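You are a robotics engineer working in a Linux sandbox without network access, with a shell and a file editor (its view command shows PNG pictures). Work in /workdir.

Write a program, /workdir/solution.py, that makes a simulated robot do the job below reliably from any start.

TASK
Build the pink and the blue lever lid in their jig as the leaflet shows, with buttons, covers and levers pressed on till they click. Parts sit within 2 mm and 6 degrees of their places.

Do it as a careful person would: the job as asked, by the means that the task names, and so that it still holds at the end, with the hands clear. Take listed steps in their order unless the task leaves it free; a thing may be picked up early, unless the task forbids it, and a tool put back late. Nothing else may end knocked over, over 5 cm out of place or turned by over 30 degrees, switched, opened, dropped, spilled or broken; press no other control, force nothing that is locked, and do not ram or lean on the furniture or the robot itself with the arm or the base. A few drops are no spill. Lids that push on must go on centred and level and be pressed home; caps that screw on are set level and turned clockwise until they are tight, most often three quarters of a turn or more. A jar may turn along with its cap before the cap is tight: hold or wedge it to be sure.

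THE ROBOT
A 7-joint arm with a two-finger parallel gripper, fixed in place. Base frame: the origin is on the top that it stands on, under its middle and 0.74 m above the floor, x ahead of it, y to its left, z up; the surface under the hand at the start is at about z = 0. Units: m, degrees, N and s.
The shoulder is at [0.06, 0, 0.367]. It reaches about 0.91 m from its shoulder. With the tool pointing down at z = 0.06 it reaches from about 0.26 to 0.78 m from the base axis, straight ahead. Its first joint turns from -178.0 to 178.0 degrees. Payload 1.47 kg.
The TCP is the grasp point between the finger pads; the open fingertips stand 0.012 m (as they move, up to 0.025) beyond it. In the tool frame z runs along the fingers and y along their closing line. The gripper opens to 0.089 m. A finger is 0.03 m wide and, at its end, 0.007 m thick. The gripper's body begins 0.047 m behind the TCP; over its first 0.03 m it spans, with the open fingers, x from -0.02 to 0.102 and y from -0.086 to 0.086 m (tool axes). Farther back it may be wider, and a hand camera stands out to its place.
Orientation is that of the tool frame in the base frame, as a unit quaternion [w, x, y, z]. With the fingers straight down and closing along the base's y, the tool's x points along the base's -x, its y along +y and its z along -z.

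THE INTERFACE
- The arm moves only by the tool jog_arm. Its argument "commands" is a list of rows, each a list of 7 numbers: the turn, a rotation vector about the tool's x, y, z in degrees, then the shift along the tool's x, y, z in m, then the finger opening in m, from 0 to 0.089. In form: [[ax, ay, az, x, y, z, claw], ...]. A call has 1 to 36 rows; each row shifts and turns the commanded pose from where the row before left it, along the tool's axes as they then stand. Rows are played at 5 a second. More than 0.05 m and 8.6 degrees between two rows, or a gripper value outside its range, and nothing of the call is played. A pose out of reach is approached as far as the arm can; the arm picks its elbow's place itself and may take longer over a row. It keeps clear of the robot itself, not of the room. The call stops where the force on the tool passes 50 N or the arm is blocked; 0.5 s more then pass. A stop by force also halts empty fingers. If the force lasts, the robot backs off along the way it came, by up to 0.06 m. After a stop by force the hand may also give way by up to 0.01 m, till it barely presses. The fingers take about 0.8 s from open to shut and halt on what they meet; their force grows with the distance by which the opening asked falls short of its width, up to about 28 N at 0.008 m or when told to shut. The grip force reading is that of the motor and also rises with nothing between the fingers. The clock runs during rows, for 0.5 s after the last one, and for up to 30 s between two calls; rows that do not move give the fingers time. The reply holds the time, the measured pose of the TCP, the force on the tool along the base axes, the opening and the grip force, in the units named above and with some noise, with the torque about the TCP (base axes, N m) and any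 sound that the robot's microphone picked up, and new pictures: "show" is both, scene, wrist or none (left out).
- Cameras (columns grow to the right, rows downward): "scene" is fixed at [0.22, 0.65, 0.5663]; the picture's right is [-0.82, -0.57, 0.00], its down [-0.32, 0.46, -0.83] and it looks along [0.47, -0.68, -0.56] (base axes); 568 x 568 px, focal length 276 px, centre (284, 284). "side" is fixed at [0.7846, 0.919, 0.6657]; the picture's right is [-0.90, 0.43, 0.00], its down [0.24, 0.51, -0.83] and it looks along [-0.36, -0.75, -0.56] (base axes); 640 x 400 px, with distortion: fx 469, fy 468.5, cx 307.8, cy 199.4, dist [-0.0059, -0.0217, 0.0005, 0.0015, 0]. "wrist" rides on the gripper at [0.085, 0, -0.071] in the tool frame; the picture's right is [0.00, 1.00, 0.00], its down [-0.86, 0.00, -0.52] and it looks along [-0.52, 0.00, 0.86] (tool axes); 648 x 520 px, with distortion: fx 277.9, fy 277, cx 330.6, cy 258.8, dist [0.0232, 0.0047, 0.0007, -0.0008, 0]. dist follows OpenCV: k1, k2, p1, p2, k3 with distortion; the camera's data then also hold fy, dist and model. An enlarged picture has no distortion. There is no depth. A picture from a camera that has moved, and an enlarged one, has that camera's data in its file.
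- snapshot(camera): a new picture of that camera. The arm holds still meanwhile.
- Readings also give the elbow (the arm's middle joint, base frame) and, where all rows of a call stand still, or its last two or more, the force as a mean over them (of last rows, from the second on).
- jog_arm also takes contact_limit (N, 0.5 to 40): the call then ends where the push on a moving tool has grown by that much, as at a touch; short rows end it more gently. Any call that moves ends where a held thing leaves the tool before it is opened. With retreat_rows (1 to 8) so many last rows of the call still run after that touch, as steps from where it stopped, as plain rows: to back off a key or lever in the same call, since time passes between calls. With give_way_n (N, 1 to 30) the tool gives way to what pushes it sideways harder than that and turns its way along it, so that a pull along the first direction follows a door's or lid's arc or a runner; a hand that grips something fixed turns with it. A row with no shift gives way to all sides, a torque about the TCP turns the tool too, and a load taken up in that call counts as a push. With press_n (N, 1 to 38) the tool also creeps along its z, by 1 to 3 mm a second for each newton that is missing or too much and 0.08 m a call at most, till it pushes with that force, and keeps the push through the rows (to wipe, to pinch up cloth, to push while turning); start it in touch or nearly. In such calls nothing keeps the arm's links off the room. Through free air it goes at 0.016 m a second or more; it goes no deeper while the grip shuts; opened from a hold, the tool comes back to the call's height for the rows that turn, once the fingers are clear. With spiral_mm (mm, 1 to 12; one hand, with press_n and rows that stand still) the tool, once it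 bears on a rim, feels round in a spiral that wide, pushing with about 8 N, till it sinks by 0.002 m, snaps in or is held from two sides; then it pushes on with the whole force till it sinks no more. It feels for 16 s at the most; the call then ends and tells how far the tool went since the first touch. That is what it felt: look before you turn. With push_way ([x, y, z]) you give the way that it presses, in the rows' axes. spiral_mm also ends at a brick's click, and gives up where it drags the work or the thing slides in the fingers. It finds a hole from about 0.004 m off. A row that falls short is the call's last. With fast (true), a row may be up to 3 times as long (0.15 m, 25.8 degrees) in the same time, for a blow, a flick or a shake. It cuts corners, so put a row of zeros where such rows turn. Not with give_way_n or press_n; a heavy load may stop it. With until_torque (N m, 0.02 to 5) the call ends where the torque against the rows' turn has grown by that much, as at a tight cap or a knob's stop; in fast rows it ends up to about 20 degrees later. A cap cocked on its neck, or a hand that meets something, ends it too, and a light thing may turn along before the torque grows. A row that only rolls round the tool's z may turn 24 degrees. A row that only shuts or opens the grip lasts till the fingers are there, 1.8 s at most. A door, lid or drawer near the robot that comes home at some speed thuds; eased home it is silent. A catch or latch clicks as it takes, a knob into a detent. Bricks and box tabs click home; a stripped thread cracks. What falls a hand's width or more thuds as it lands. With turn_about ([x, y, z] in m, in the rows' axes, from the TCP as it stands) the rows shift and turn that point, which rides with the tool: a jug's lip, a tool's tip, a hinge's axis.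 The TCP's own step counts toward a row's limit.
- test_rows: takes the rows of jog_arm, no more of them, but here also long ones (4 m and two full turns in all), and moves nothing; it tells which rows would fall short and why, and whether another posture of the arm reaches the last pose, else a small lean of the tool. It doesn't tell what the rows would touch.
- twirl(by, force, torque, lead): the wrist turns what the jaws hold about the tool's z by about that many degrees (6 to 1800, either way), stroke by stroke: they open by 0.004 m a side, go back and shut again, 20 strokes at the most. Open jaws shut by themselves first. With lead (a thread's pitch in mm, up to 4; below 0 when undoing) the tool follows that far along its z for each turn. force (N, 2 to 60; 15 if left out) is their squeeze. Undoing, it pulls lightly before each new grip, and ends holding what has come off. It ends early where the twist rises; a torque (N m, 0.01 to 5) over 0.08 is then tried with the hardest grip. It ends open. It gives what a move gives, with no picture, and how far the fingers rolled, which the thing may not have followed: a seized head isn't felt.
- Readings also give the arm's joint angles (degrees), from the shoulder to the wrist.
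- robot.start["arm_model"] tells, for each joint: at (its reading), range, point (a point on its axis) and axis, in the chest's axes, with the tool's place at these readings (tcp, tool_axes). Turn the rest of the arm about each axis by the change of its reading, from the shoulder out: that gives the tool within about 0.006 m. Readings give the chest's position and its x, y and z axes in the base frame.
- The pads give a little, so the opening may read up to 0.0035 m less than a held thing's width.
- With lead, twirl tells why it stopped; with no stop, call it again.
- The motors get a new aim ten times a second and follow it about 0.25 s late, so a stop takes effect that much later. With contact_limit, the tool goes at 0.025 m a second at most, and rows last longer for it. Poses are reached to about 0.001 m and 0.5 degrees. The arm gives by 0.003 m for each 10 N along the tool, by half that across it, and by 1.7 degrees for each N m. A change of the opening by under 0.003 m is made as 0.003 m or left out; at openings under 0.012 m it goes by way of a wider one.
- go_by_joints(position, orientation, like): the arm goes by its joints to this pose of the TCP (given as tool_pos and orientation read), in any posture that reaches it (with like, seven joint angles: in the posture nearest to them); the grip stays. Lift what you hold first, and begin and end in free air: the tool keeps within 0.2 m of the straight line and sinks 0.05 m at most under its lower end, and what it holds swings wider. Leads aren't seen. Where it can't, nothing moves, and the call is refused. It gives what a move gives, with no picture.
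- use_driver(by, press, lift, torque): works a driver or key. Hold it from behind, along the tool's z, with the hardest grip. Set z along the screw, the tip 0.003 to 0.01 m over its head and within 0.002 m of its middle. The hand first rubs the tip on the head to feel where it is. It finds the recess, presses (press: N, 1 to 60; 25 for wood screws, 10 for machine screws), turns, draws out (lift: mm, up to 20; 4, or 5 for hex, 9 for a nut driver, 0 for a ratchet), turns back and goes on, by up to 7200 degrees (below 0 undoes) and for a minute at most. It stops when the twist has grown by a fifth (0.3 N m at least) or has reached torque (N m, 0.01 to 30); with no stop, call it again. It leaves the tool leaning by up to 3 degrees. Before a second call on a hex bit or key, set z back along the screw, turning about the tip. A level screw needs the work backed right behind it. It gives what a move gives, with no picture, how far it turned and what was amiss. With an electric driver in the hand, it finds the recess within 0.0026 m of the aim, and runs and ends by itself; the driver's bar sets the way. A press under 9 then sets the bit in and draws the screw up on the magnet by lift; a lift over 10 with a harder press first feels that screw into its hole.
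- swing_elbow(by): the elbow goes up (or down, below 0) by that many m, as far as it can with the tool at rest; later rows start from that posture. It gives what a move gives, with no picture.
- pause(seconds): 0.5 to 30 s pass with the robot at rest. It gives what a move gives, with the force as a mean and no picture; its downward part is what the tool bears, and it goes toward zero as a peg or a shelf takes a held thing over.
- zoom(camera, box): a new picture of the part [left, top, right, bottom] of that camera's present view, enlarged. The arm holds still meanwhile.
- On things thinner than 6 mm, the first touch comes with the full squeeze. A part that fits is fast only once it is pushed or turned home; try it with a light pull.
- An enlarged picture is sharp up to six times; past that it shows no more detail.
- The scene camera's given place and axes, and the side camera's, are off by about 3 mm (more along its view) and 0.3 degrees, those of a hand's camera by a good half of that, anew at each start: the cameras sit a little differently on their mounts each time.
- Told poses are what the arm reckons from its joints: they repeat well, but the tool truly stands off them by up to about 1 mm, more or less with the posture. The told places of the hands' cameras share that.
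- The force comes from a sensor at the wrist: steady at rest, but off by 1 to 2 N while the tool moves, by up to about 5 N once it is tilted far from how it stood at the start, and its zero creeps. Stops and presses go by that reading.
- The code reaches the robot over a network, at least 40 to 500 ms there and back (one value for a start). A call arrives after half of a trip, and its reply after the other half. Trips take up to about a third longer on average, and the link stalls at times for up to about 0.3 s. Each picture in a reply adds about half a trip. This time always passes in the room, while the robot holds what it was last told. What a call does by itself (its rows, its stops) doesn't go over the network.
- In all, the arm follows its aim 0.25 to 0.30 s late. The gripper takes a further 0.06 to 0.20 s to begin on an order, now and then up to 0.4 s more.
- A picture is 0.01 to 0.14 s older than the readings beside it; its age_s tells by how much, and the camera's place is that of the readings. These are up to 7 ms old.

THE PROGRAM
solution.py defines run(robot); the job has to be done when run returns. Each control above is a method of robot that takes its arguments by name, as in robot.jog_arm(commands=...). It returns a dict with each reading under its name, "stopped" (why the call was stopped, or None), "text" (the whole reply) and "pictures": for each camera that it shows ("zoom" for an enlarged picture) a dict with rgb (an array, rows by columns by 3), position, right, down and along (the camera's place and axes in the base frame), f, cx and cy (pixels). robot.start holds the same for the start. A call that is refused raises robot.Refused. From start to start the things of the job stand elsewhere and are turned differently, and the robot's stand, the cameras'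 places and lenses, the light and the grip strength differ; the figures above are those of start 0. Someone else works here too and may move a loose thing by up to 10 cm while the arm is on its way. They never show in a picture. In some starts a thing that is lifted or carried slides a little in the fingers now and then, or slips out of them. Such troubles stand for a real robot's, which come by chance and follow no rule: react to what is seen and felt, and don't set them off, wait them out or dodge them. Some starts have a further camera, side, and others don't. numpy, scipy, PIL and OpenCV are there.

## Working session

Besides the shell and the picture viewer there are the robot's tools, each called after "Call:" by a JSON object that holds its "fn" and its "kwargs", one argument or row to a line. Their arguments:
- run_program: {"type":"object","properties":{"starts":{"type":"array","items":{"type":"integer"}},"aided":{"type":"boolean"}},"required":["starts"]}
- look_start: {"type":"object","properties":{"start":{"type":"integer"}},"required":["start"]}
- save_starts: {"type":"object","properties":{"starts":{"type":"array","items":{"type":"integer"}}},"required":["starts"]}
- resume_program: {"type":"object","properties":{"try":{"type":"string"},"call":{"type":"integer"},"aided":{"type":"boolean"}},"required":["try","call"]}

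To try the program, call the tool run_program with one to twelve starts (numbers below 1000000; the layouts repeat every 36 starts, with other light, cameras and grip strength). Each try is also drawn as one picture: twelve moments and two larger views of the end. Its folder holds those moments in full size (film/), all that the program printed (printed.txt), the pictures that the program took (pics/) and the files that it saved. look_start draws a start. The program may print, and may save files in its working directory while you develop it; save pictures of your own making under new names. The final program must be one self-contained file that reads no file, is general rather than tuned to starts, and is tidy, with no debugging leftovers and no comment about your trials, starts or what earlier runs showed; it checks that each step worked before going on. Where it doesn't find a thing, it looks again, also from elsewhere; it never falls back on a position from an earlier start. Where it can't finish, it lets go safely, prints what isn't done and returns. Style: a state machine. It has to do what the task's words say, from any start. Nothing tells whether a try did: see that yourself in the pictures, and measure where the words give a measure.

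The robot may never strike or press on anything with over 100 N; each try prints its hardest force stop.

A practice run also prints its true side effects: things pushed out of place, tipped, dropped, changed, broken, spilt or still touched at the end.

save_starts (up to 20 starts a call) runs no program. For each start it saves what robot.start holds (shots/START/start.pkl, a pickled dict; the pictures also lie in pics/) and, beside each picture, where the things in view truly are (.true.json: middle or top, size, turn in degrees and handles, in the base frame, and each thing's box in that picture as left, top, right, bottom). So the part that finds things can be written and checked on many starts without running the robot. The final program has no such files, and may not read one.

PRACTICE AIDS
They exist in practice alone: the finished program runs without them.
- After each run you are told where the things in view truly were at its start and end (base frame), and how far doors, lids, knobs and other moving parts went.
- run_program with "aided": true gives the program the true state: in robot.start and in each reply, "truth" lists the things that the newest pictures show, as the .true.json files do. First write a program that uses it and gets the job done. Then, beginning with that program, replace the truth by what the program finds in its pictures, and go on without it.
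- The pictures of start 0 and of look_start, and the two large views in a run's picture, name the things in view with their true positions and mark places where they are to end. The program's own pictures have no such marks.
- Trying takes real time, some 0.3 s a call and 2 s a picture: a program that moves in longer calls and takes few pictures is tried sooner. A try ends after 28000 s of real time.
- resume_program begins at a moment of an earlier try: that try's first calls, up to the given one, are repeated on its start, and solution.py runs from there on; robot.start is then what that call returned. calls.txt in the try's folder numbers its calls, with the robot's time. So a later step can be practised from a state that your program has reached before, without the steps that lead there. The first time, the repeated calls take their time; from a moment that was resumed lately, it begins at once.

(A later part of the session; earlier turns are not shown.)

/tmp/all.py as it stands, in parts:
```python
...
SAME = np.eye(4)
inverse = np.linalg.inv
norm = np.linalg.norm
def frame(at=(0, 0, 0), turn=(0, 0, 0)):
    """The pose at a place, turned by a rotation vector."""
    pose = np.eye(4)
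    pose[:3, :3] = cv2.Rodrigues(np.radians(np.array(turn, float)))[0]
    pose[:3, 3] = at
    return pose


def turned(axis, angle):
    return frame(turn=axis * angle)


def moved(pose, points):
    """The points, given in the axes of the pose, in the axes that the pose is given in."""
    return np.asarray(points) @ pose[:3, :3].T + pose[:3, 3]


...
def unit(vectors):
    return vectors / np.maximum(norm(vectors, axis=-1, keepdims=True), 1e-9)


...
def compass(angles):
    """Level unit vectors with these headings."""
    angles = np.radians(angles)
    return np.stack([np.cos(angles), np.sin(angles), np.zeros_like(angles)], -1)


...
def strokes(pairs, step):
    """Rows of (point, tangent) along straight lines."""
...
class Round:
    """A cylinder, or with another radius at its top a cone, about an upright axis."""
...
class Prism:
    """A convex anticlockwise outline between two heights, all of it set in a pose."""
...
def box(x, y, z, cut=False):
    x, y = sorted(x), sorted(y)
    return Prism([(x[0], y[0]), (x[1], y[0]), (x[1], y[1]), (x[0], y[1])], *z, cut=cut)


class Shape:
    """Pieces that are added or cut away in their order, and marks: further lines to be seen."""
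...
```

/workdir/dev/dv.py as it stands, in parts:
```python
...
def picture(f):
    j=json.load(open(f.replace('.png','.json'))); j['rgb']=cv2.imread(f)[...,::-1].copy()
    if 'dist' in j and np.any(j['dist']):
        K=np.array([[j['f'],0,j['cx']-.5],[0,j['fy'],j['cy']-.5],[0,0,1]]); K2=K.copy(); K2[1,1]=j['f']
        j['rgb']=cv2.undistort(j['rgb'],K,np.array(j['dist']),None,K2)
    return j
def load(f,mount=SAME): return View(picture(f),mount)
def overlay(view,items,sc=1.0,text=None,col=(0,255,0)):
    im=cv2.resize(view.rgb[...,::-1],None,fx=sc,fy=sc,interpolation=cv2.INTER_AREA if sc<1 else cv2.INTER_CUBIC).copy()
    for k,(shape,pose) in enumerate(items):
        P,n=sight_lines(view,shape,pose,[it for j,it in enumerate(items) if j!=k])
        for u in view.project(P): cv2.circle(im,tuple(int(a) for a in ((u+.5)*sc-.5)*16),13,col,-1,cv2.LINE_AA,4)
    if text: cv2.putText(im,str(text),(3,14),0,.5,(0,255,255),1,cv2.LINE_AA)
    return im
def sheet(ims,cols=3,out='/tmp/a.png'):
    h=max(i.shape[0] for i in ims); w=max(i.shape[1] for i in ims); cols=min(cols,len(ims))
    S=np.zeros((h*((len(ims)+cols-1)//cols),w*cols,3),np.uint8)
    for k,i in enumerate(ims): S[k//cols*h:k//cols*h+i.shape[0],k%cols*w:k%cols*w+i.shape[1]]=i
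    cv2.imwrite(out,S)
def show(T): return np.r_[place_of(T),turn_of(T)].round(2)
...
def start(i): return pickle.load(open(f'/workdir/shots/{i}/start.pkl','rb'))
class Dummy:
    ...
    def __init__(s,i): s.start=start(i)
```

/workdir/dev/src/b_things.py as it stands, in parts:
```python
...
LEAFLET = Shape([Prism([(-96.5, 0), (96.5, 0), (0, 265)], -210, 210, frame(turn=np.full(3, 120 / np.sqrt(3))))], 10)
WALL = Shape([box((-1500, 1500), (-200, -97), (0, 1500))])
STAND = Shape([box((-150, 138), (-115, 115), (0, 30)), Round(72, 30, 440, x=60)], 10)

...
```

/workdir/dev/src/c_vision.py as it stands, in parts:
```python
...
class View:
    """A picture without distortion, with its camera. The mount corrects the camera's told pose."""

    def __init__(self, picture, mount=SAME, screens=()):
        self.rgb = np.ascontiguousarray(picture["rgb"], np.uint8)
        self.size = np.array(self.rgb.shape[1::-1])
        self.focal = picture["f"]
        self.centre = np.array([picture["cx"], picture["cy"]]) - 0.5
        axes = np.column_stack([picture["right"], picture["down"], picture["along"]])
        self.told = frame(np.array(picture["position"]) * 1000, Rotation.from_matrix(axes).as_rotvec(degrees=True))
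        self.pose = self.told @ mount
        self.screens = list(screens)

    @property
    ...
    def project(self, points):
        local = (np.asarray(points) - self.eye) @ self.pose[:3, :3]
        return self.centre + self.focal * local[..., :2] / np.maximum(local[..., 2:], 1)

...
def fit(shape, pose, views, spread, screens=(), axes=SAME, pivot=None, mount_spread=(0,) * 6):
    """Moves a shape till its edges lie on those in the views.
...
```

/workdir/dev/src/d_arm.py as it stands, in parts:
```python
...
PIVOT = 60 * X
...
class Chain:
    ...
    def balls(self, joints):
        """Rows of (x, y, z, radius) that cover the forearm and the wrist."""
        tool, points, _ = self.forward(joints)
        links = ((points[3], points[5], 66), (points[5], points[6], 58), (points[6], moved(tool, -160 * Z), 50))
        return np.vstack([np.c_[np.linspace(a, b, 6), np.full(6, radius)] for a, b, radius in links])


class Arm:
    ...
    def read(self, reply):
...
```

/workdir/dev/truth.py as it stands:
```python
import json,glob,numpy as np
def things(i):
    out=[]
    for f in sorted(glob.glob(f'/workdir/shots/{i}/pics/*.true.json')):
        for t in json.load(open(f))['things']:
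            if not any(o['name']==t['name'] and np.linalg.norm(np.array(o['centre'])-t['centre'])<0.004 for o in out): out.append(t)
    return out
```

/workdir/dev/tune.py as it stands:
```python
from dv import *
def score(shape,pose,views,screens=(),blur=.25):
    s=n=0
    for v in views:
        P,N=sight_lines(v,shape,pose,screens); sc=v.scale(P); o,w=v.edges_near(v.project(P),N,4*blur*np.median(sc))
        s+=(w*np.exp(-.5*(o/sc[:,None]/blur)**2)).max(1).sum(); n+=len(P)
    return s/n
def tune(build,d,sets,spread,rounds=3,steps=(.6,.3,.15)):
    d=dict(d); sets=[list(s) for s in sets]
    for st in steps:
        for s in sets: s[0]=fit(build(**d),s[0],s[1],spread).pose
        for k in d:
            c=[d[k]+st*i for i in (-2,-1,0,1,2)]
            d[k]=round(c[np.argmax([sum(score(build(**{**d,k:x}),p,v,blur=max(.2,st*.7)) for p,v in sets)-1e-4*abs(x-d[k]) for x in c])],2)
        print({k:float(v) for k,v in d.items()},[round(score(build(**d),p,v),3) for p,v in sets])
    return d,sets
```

View /tmp/a.png

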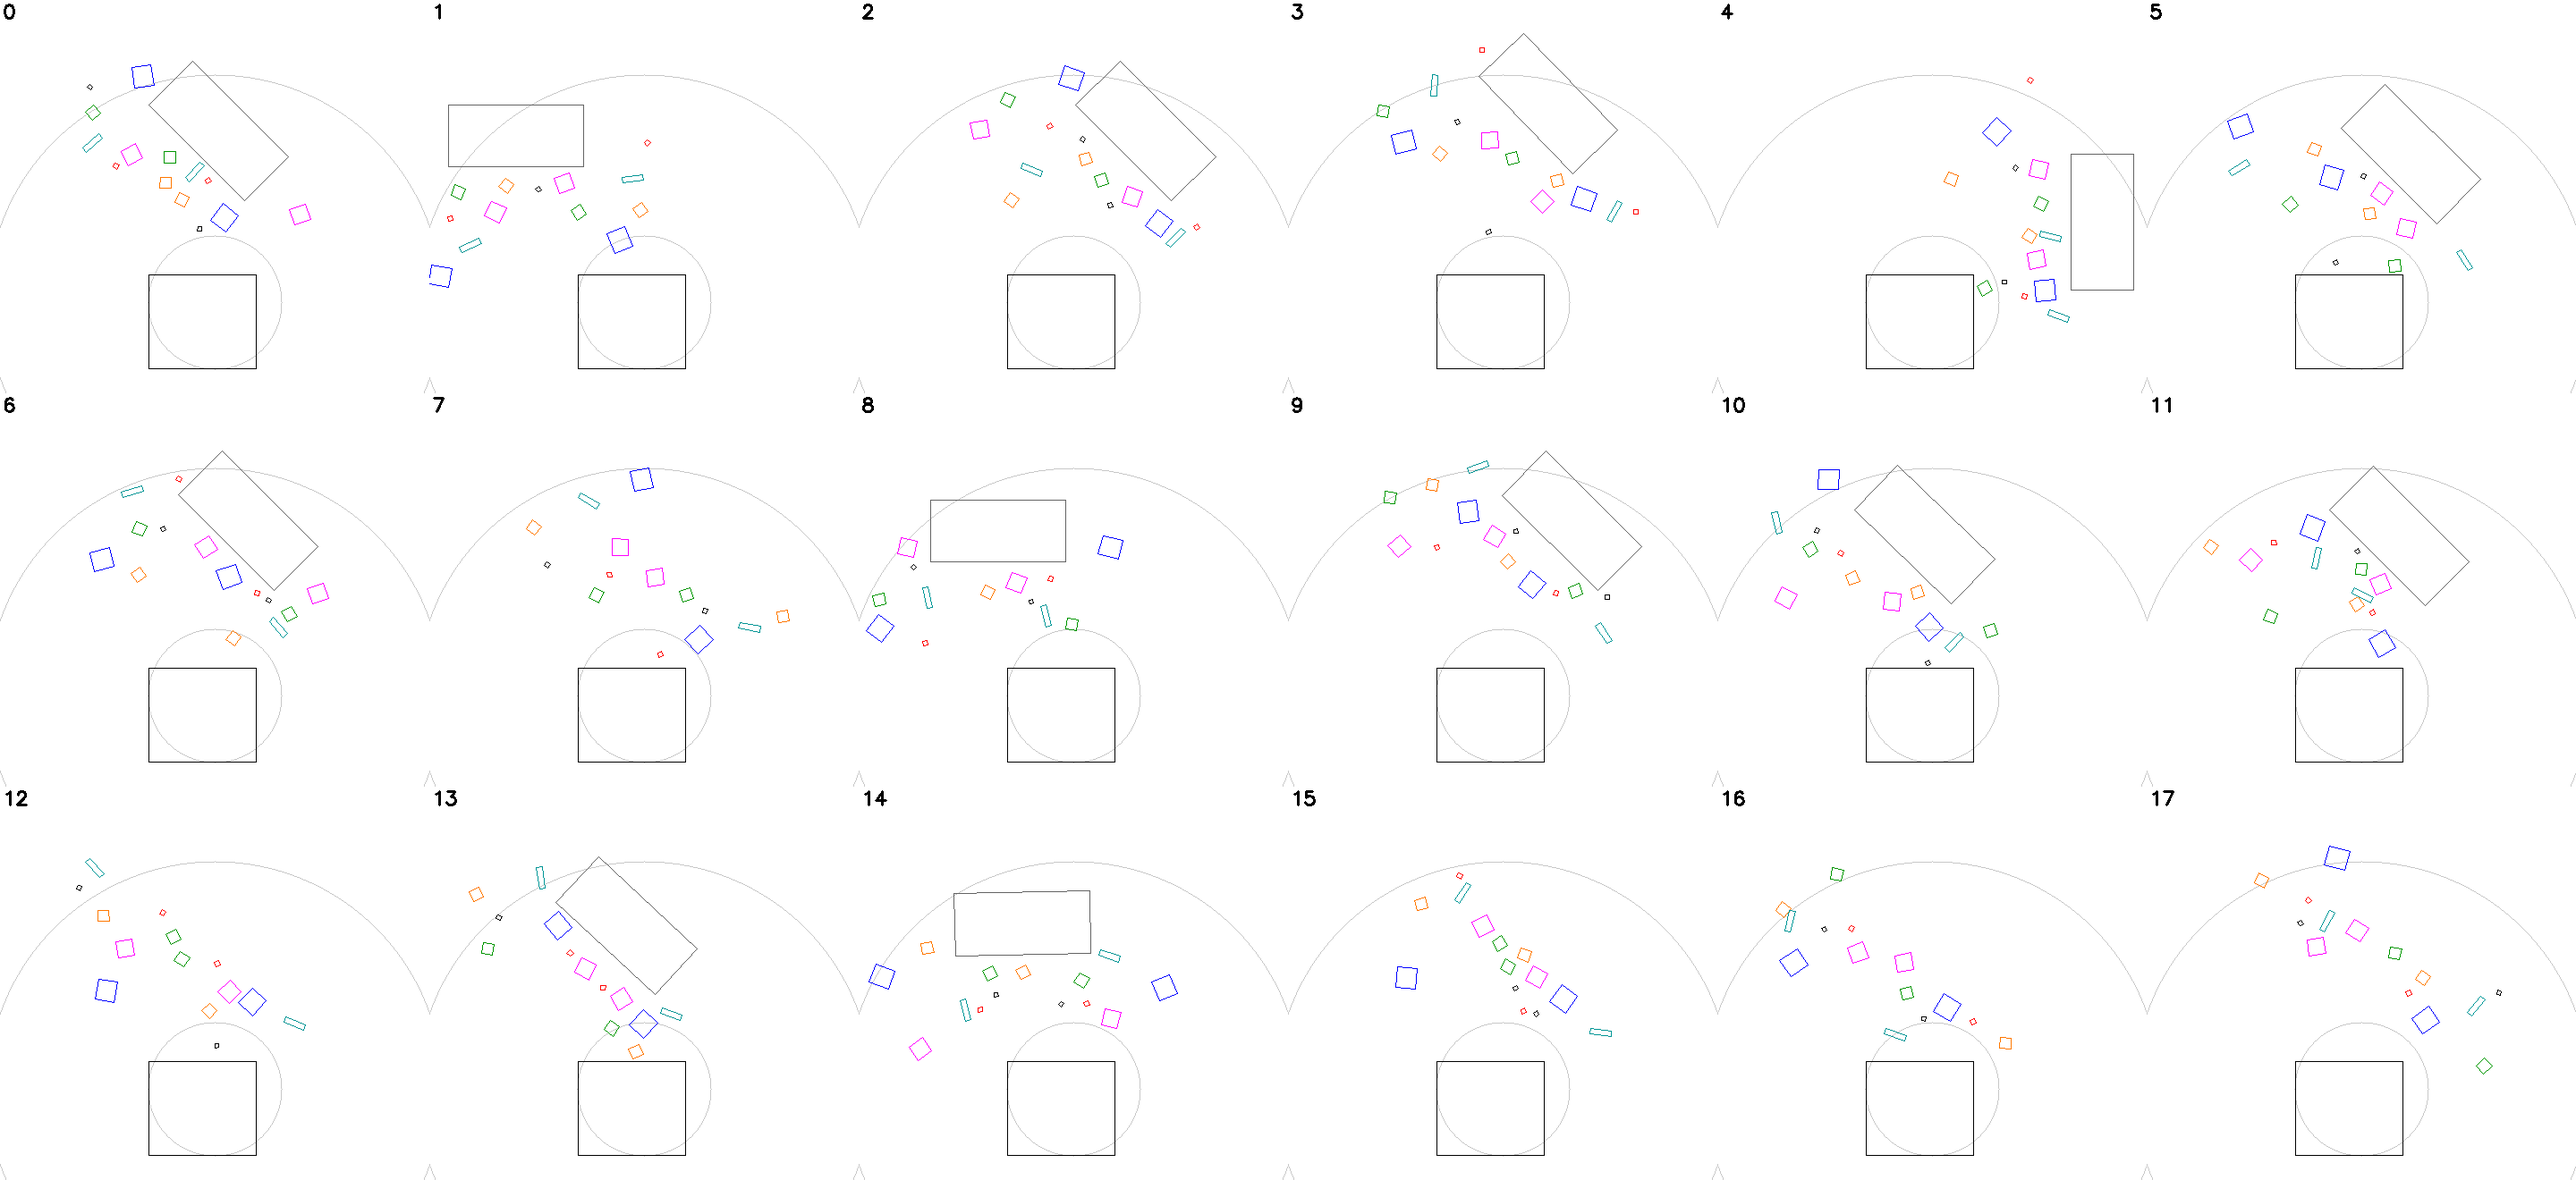

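```bash
cd /workdir/dev; python3 - <<'E'
import re
s=open('src/b_things.py').read()
s=s.replace("STAND = Shape([box((-150, 138), (-115, 115), (0, 30)), Round(72, 30, 440, x=60)], 10)",
"STAND = Shape([box((-145, 145), (-130, 205), (75, 100)), Round(80, 0, 75), Round(63, 100, 290, x=60),\n               Round(100, 290, 440, x=60)], 10)")
open('src/b_things.py','w').write(s)
s=open('src/d_arm.py').read()
s=s.replace("""        links = ((points[3], points[5], 66), (points[5], points[6], 58), (points[6], moved(tool, -160 * Z), 50))
""","""        wrist = moved(tool, -255 * Z)
        links = ((points[3], points[5], 66), (points[5], wrist, 58), (wrist, moved(tool, -160 * Z), 48))
""")
open('src/d_arm.py','w').write(s)
s=open('src/c_vision.py').read()
s=s.replace('''    def __init__(self, picture, mount=SAME, screens=()):
        self.rgb = np.ascontiguousarray(picture["rgb"], np.uint8)
        self.size = np.array(self.rgb.shape[1::-1])
        self.focal = picture["f"]
        self.centre = np.array([picture["cx"], picture["cy"]]) - 0.5
        axes = np.column_stack([picture["right"], picture["down"], picture["along"]])
        self.told = frame(np.array(picture["position"]) * 1000, Rotation.from_matrix(axes).as_rotvec(degrees=True))
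        self.pose = self.told @ mount
        self.screens = list(screens)
''','''    def __init__(self, picture, pose=None, screens=()):
        self.rgb = np.ascontiguousarray(picture["rgb"], np.uint8)
        self.size = np.array(self.rgb.shape[1::-1])
        self.focal = picture["f"]
        self.centre = np.array([picture["cx"], picture["cy"]]) - 0.5
        if "dist" in picture:
            ideal = np.array([[self.focal, 0, self.centre[0]], [0, self.focal, self.centre[1]], [0, 0, 1]])
            lens = ideal * np.diag([0, picture["fy"] / self.focal - 1, 0]) + ideal
            self.rgb = cv2.undistort(self.rgb, lens, np.array(picture["dist"]), None, ideal)
        if pose is None:
            axes = np.column_stack([picture["right"], picture["down"], picture["along"]])
            pose = frame(np.array(picture["position"]) * 1000, Rotation.from_matrix(axes).as_rotvec(degrees=True))
        self.pose = pose
        self.screens = list(screens)
''').replace('"""A picture without distortion, with its camera. The mount corrects the camera\'s told pose."""','"""A picture, freed of distortion, with its camera\'s pose and the screens that hide parts of it."""')
open('src/c_vision.py','w').write(s)
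s=open('dv.py').read()
s=re.sub(r"    if 'dist' in j and np.any.*?return j\n","    return j\n",s,flags=re.S)
s=s.replace("def load(f,mount=SAME): return View(picture(f),mount)","def load(f,mount=SAME):\n    v=View(picture(f)); v.told=v.pose; v.pose=v.pose@mount; return v")
open('dv.py','w').write(s)
E
cat > src/e_finding.py <<'E'
# ----------------------------------------------------------------- finding

def find_leaflet(views):
    """Tries every place and heading for a sheet that is brighter than what lies round it."""
    up = unit(np.array([0, -96.5, 265]))
    corners = [Y * 96.5 + X * x + up * s for x, s in ((-210, 0), (210, 0), (210, 282), (-210, 282))]
    border = strokes(zip(corners, np.roll(corners, -1, 0)), 50)
    outward = 16 * np.cross(border[:, 3:], np.cross(X, up))
    grid = np.array(list(product(range(-300, 900, 20), range(-800, 800, 20), [0])))
    places = grid[abs(norm(grid - PIVOT, axis=1) - 580) < 280]
    headings = np.arange(0, 360, 5)
    scores = np.zeros((len(headings), len(places)))
    for view in views:
        bright = cv2.blur(cv2.morphologyEx(view.rgb.min(-1), cv2.MORPH_CLOSE, np.ones((3, 3))), (3, 3)) / np.float32(80)
        for row, heading in zip(scores, headings):
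            facing = (view.eye - places) @ compass(heading + 90) > 0
            probes = places[facing, None] + moved(turned(Z, heading), border[:, :3] + [outward, -outward])[:, None]
            if facing.any():
                outer, inner = (cv2.remap(bright, view.project(side).astype(np.float32), None, cv2.INTER_LINEAR,
                                          borderValue=np.nan) for side in probes)
                row[facing] += np.nan_to_num(np.clip(inner - outer, -1, 1)).mean(1)
    row, column = np.unravel_index(scores.argmax(), scores.shape)
    away = (PIVOT - places[column]) @ compass(headings[row] + 90) < 0
    pose = frame(places[column], Z * (headings[row] + 180 * away))
    return fit(LEAFLET, pose, views, (12, 12, 3, 0, 0, 3)), scores.max()
E
cat > t1.py <<'E'
from dv import *
from truth import things
ims=[]
for i in range(18):
    s=start(i); t=time.time()
    vs=[View(p) for c,p in s['pictures'].items()]
    f,sc=find_leaflet(vs)
    tr=[t for t in things(i) if t['name']=='leaflet']
    print(i,len(vs),show(f.pose),round(f.support,2),round(sc,2),tr and (tr[0]['centre'],tr[0]['yaw']),round(time.time()-t,1))
    v=View(s['pictures']['scene'])
    ims.append(overlay(v,[(LEAFLET,f.pose),(STAND,SAME)],420/v.size[0],i))
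sheet(ims,6)
E
python3 t1.py
```

```text
0 3 [622.57 -48.46   7.55   0.     0.    44.54] 0.29 1.49 ([0.593, -0.013, 0.133], -135.0) 2.1
1 3 [582.25 398.61   1.53   0.     0.    90.01] 0.33 1.47 ([0.578, 0.398, 0.133], -90.0) 1.7
2 3 [ 599.87 -233.23   -1.38    0.      0.     45.02] 0.33 1.82 ([0.593, -0.225, 0.133], -135.0) 1.9
3 3 [ 677.6  -140.73    0.05    0.      0.     44.  ] 0.47 1.94 ([0.679, -0.141, 0.133], -136.0) 2.0
4 3 [ 307.86 -533.52   -1.4     0.      0.     -0.36] 0.39 1.49 ([0.31, -0.529, 0.133], 180.0) 2.0
5 3 [ 522.96 -153.67    2.1     0.      0.     44.9 ] 0.43 1.64 ([0.522, -0.155, 0.133], -135.0) 1.9
6 3 [ 617.51 -105.36   -2.18    0.      0.     44.75] 0.38 1.74 ([0.604, -0.105, 0.133], -135.0) 1.7
7 3 [ 524.81 -229.76   -4.9     0.      0.     44.92] 0.34 1.64 [] 1.9
8 3 [572.73 238.91   0.14   0.     0.    90.17] 0.31 1.6 ([0.572, 0.233, 0.133], -90.0) 2.0
9 3 [ 606.28 -220.12   -2.04    0.      0.     44.66] 0.36 1.67 ([0.603, -0.215, 0.133], -135.0) 1.7
10 3 [565.32  20.53   0.12   0.     0.    45.83] 0.41 1.85 ([0.561, 0.023, 0.133], -134.0) 1.8
11 3 [ 564.62 -113.69    0.41    0.      0.     45.07] 0.43 1.68 ([0.558, -0.119, 0.133], -135.0) 1.6
12 3 [ 527.82 -146.63   -0.13    0.      0.     43.31] 0.4 1.41 [] 1.7
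13 3 [570.64  50.24  -1.13   0.     0.    46.75] 0.36 1.56 ([0.568, 0.053, 0.133], -133.0) 1.7
14 3 [576.78 160.12   1.31   0.     0.    90.51] 0.39 1.59 ([0.575, 0.158, 0.133], -89.0) 1.9
15 3 [ 601.33 -153.18    0.79    0.      0.     45.07] 0.35 1.63 [] 2.1
16 3 [557.09 -51.39   1.41   0.     0.    45.  ] 0.37 1.51 [] 2.3
17 3 [ 595.82 -227.39   -2.8     0.      0.     44.92] 0.34 1.13 [] 2.0
```

View /tmp/a.png

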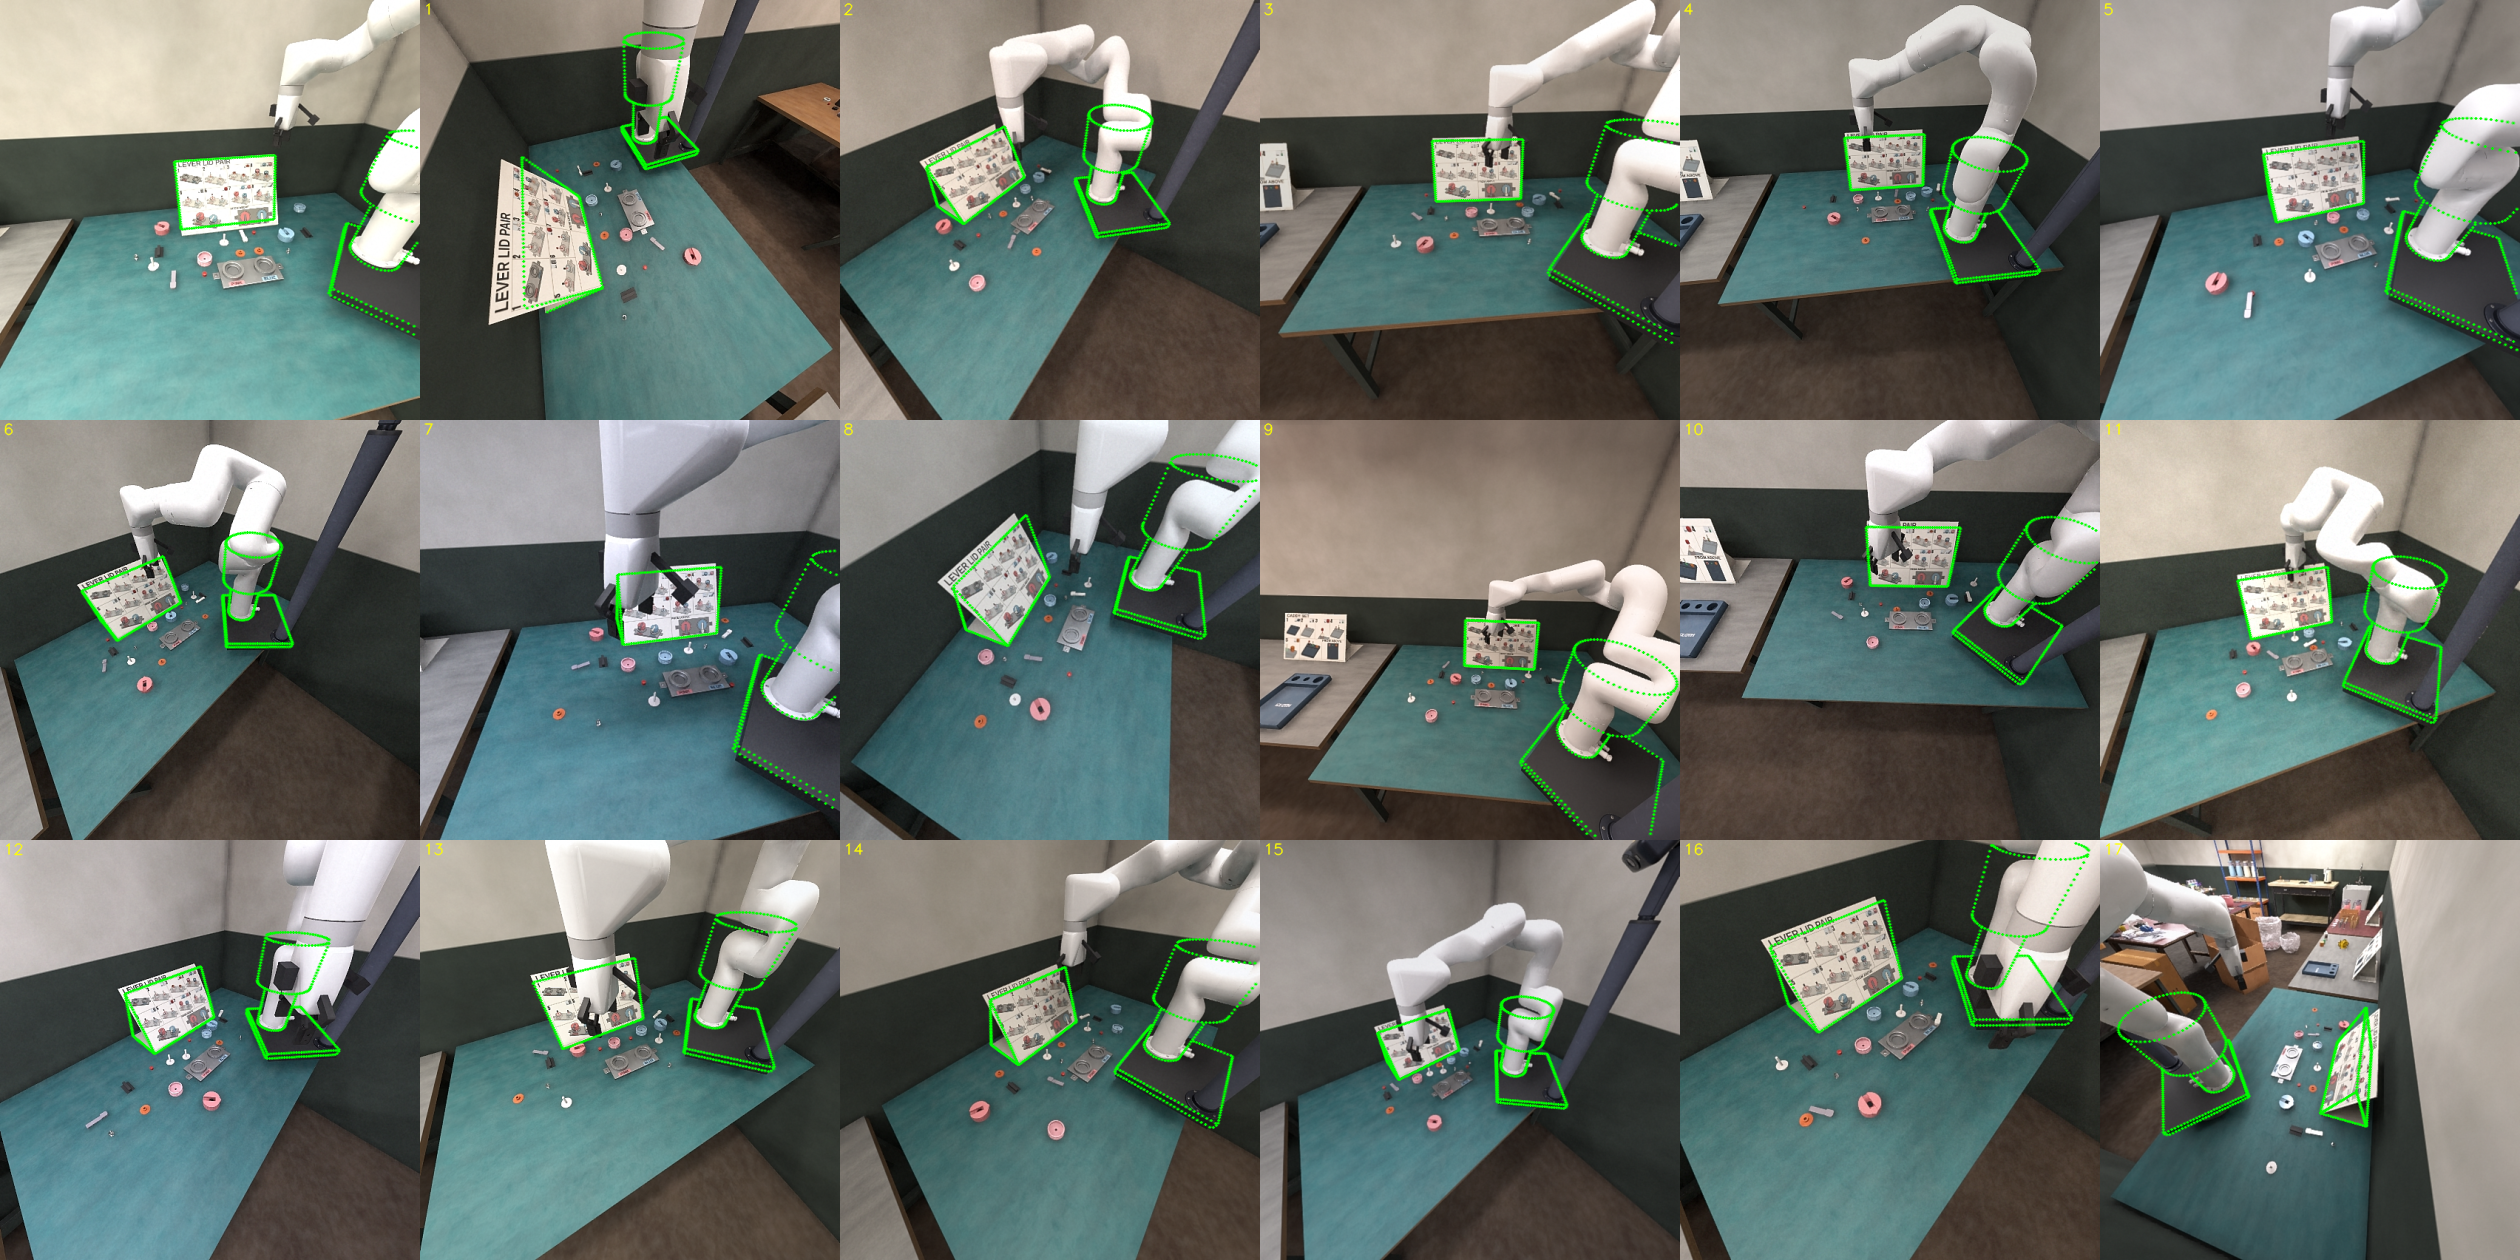

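```bash
cd /workdir/dev; cat > t2.py <<'E'
from tune import *
from truth import things
CYC=frame(turn=np.full(3,120/np.sqrt(3)))
def build(front=96.5,top=-37,h=265,w=210):
    return Shape([Prism([(-96.5,0),(front,0),(top,h)],-w,w,CYC)],10)
sets=[]
for i in (0,1,2,3,4,5,6,8,9,10,11,13,14):
    s=start(i); t=[t for t in things(i) if t['name']=='leaflet'][0]
    sets.append([frame(np.array(t['centre'])*[1000,1000,0],Z*(t['yaw']+180)),[View(p) for c,p in s['pictures'].items()]])
ims=[]
for k in (1,7,12,6,2,0):
    p,vs=sets[k]
    for v in vs[:1]+vs[2:]:
        c=v.project(moved(p,(0,0,130))); sc=3
        im=overlay(v,[(build(),p)],sc)
        im=cv2.getRectSubPix(im,(560,560),tuple((c*sc).astype(float)))
        ims.append(im)
sheet(ims,4)
E
python3 t2.py
```

```text
(no output)
```

View /tmp/a.png

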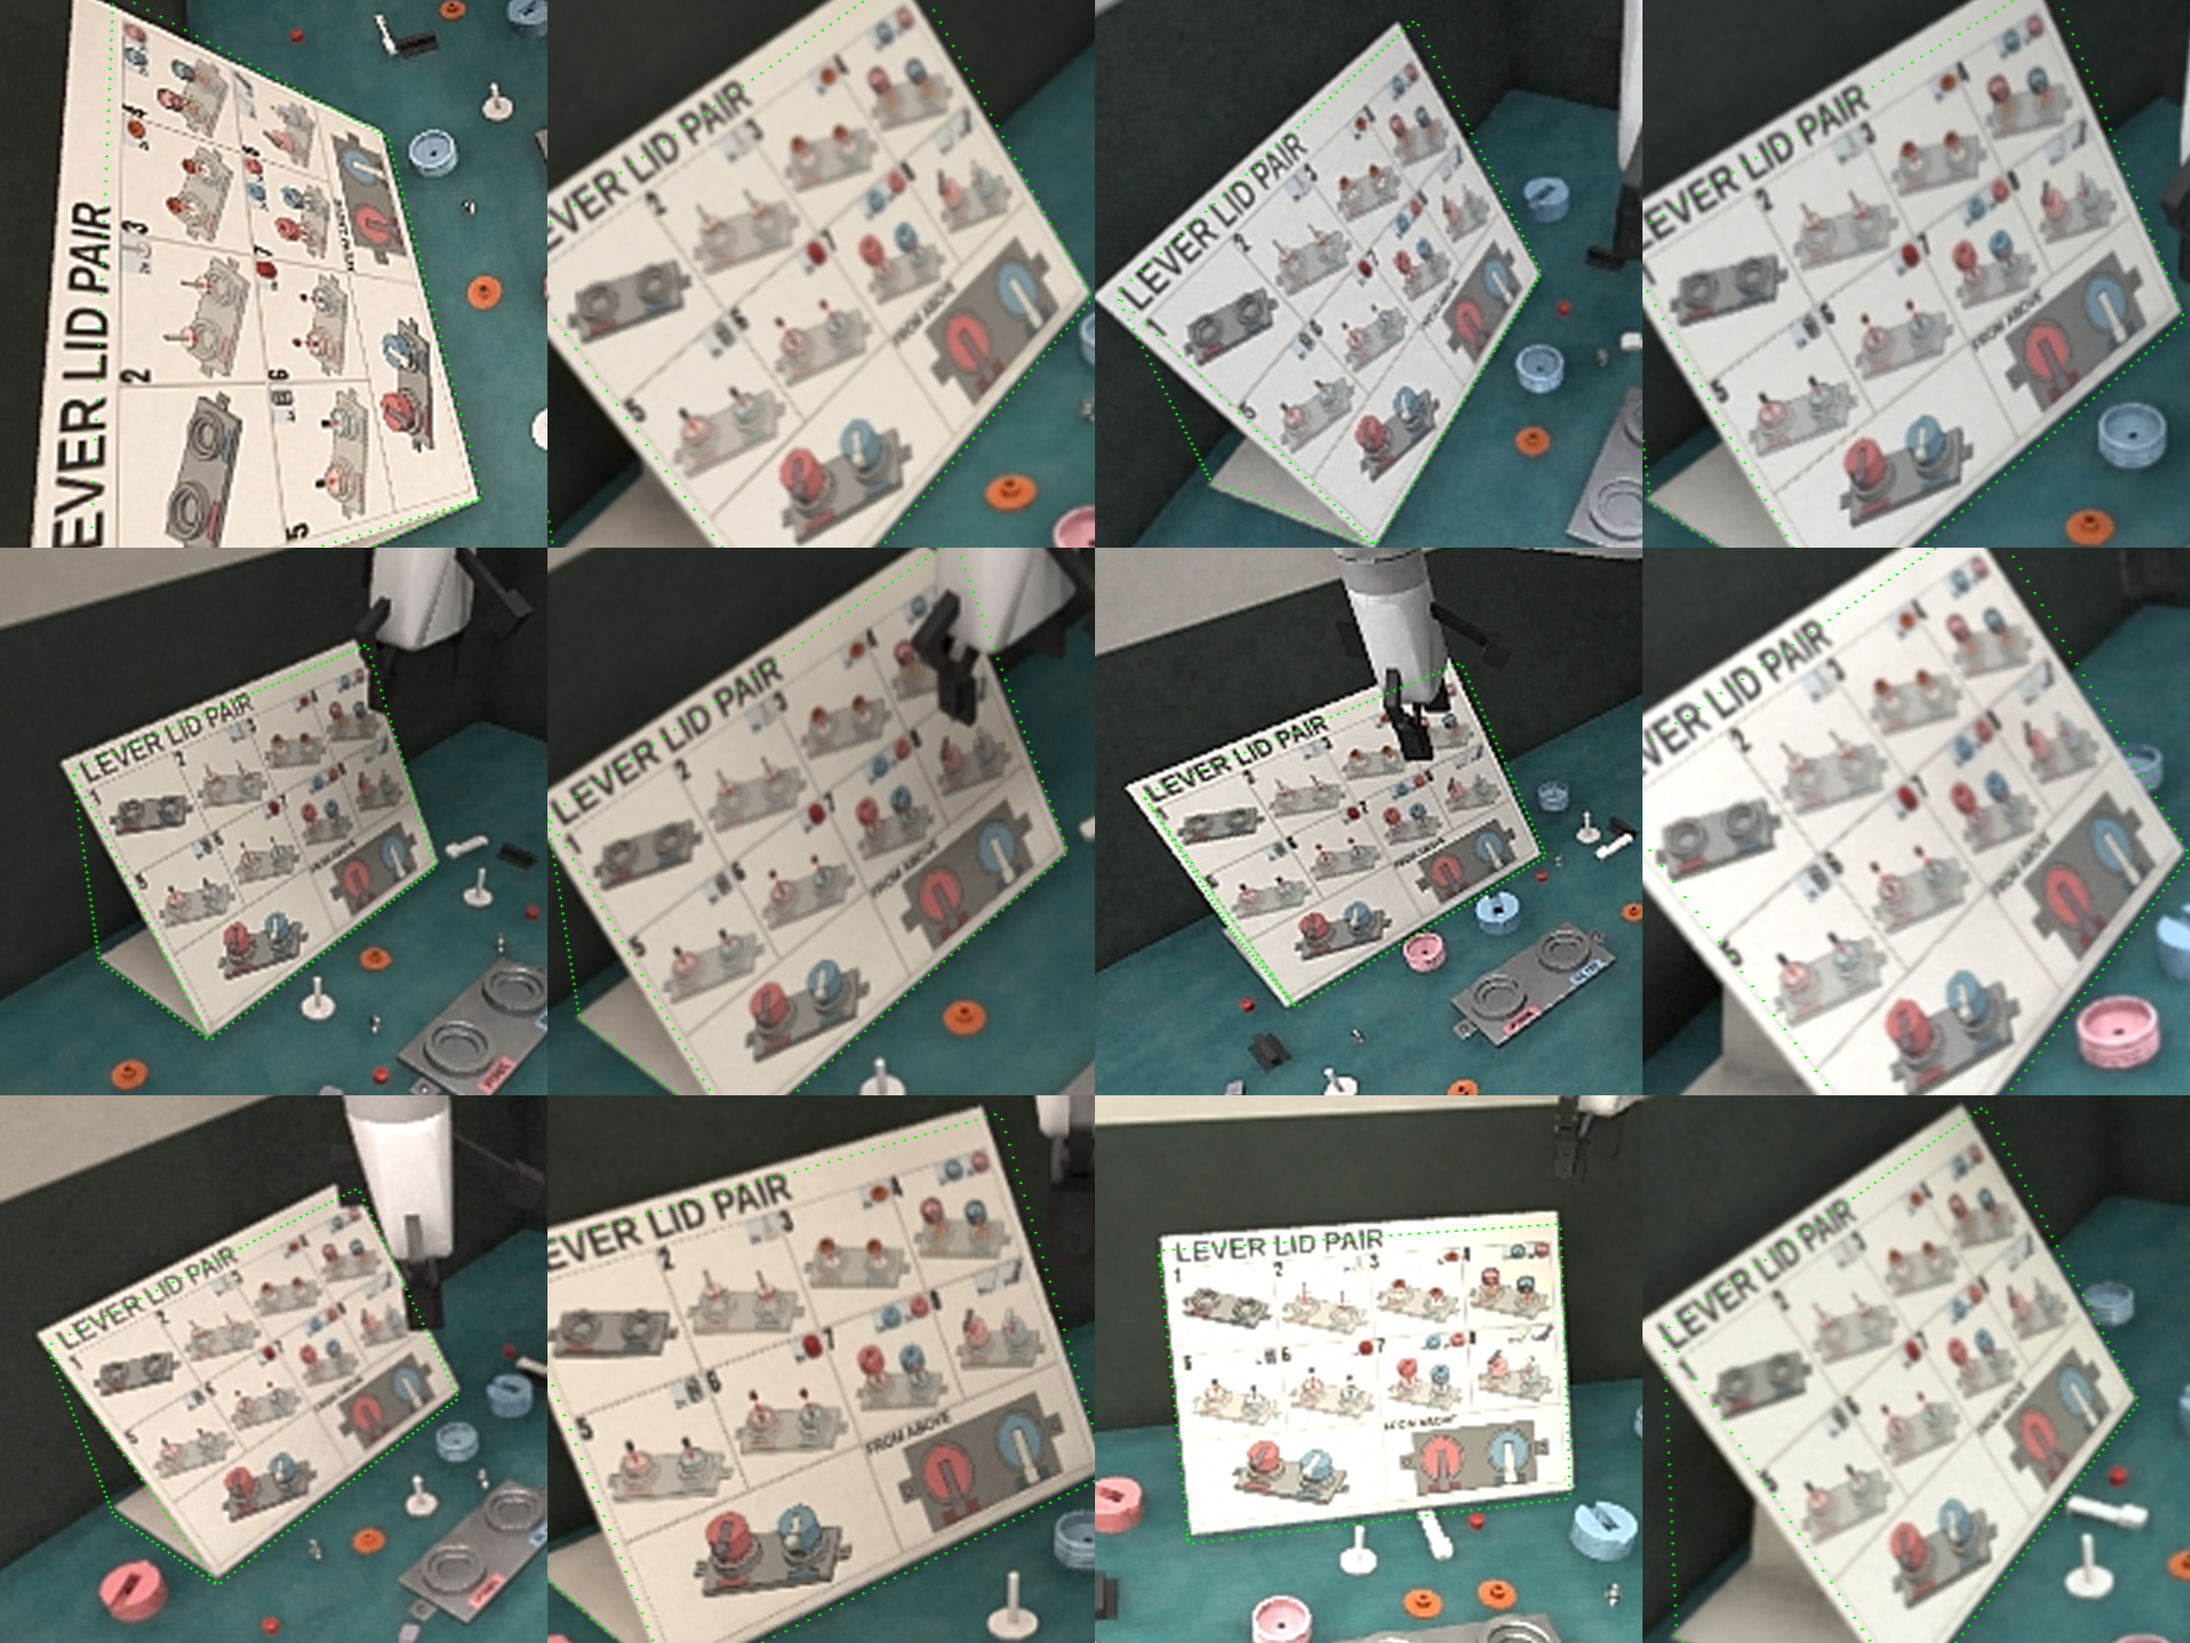

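```bash
cd /workdir/dev; cat > t2.py <<'E'
from tune import *
from truth import things
CYC=frame(turn=np.full(3,120/np.sqrt(3)))
def build(front=96.5,top=-60,h=265,w=210,back=-96.5):
    return Shape([Prism([(top-2,h-1.5),(front-3,0),(front,0),(top,h)],-w,w,CYC),box((-w,w),(back,front-2),(0,2))],10)
sets=[]
for i in (0,1,2,3,4,5,6,8,9,10,11,13,14):
    s=start(i); t=[t for t in things(i) if t['name']=='leaflet'][0]
    sets.append([frame(np.array(t['centre'])*[1000,1000,0],Z*(t['yaw']+180)),[View(p) for c,p in s['pictures'].items()]])
d=dict(front=96.5,top=-60,h=265,w=210,back=-96.5)
for st in (8,4,2,1):
    for k in d:
        c=[d[k]+st*i for i in (-3,-2,-1,0,1,2,3)]
        d[k]=c[np.argmax([sum(score(build(**{**d,k:x}),p,v,blur=max(2,st*.7)) for p,v in sets) for x in c])]
    print(d)
for p,v in sets:
    f=fit(build(**d),p,v,(12,12,0,0,0,3)); print(show(inverse(p)@f.pose),round(f.support,2))
E
python3 t2.py
```

```text
{'front': 96.5, 'top': -52, 'h': 265, 'w': 210, 'back': -96.5}
{'front': 92.5, 'top': -56, 'h': 265, 'w': 210, 'back': -96.5}
{'front': 94.5, 'top': -54, 'h': 265, 'w': 210, 'back': -96.5}
{'front': 94.5, 'top': -54, 'h': 266, 'w': 211, 'back': -97.5}
[-2.99 -3.77  0.    0.    0.   -0.11] 0.42
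[-0.6  -3.28  0.    0.    0.   -0.13] 0.49
[-1.65 -6.74  0.    0.    0.    0.18] 0.48
[-1.3   3.85  0.    0.    0.    0.17] 0.68
[-1.94  3.53  0.    0.    0.    0.26] 0.58
[-0.16  0.26  0.    0.    0.    0.14] 0.7
[ 8.37 -5.95  0.    0.    0.   -0.11] 0.49
[-1.94 -5.48  0.    0.    0.    0.28] 0.47
[-7.07 -1.59  0.    0.    0.    0.11] 0.48
[-0.45 -2.57  0.    0.    0.   -0.16] 0.64
[-4.65  1.15  0.    0.    0.    0.08] 0.57
[ 2.78  0.07  0.    0.    0.   -0.07] 0.53
[-0.18 -0.14  0.    0.    0.   -0.42] 0.61
```

```bash
cd /workdir; ls runs/014_start0/pics | head; for f in $(ls runs/014_start0/pics/*zoom*.json | head -2); do cat $f | tr -d ' \n'; echo; done; cat runs/014_start0/calls.txt | tail -20; grep -n "def zoom" -A25 solution.py | head -60
```

```text
199_zoom.json
199_zoom.png
202_zoom.json
202_zoom.png
205_zoom.json
205_zoom.png
208_zoom.json
208_zoom.png
209_zoom.json
209_zoom.png
{"position":[0.2409,0.2648,0.175],"right":[0.7074,0.7068,-0.0013],"down":[0.6043,-0.6039,0.5198],"along":[0.3666,-0.3686,-0.8543],"f":806.6,"cx":325.3,"cy":48.8,"age_s":0.029}
{"position":[0.2439,0.2614,0.1777],"right":[0.7063,0.7079,-0.0058],"down":[0.6394,-0.6342,0.4346],"along":[0.304,-0.3107,-0.9006],"f":806.6,"cx":325.3,"cy":48.8,"age_s":0.029}
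170 216.1 s jog_arm
171 217.0 s jog_arm
172 217.1 s zoom
173 218.6 s jog_arm
174 219.4 s jog_arm
175 219.6 s zoom
176 219.8 s zoom
177 223.2 s jog_arm
178 224.1 s jog_arm
179 225.8 s jog_arm
180 227.6 s jog_arm
181 229.5 s jog_arm
182 231.4 s jog_arm
183 233.3 s jog_arm
184 235.1 s jog_arm
185 237.0 s jog_arm
186 238.9 s jog_arm
187 239.8 s jog_arm
188 240.1 s zoom
189 240.4 s zoom
437:    def zoom_at(s,P,half):
438-        pos=s.p+s.R@[0.085,0,-0.071]; ax=s.R@np.array([[0,1,0],[-0.856,0,-0.517],[-0.517,0,0.856]]).T
439-        v=ax.T@(np.array(P)-pos); u=[330.6+278*v[0]/v[2],258.8+277*v[1]/v[2]]
440-        return s.robot.zoom(camera='wrist',box=[int(u[0]-half*1.246),int(u[1]-half),int(u[0]+half*1.246),int(u[1]+half)])
441:    def zoom_fixed(s,cam,P,half):
442-        pic=s.robot.start['pictures'][cam] if cam in s.robot.start['pictures'] else SCENE
443-        u=proj(pic,P); h,w=pic['rgb'].shape[:2]; return s.robot.zoom(camera=cam,box=[int(u[0]-half*w/h),int(u[1]-half),int(u[0]+half*w/h),int(u[1]+half)])
444-    def settle(s,p,tol=.0003,n=8):
445-        for k in range(n):
446-            e=np.array(p)-s.p; e[2]=0
447-            if np.linalg.norm(e)<tol: break
448-            s.by(e*.7)
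449-SCENE=dict(position=np.array([0.22,0.65,0.5663]),right=[-0.8212,-0.5706,0.0],down=[-0.3215,0.4627,-0.8261],along=[0.4714,-0.6784,-0.5635],f=276.5,cx=284,cy=284,rgb=np.zeros((568,568)))
450-def proj(pic,P):
451-    v=np.array([pic['right'],pic['down'],pic['along']])@(np.array(P)-pic['position']); return np.array([pic['cx'],pic['cy']])+pic['f']*v[:2]/v[2]
452-def tip(g): return .012+.055*(np.sqrt(1-(.6448-(.089-g)/.11)**2)-.7644)
453-def pick(a,P,yaw,tz,w,op=None,h=.11):
454-    a.hop([P[0],P[1],tz+tip(w)],down(yaw),grip=op or min(.089,w+.025),h=h); a.settle([P[0],P[1],0]); a.shut(0); a.shut(0)
455-    off=np.array([P[0],P[1],0])-a.p; off=a.R.T@off; off[1]=0; a.z(h); return off
456-def run(robot):
457-    a=Arm(robot); a.grip=0; N=np.array([.3333,.17,0])
458-    M=frame((-0.77,1.87,-4.23),(0,.14,-.03))
459-    def H():
460-        T=np.eye(4); T[:3,:3]=a.R; T[:3,3]=a.p*1000; return T
461-    def go(T,**kw): return a.line(T[:3,3]/1000,T[:3,:3],**kw)
462-    def press(n,rows=6,**kw):
463-        print('PRESS',n); r=a.play([(a.ap,a.aR)]*rows,press_n=n,**kw); return r
464-    show=lambda T:np.r_[place_of(T),turn_of(T)].round(2)
465-    C=frame((333.64,170.78,38.34),(0,0,-46.94))
466-    def look(L,spread,gap):
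```

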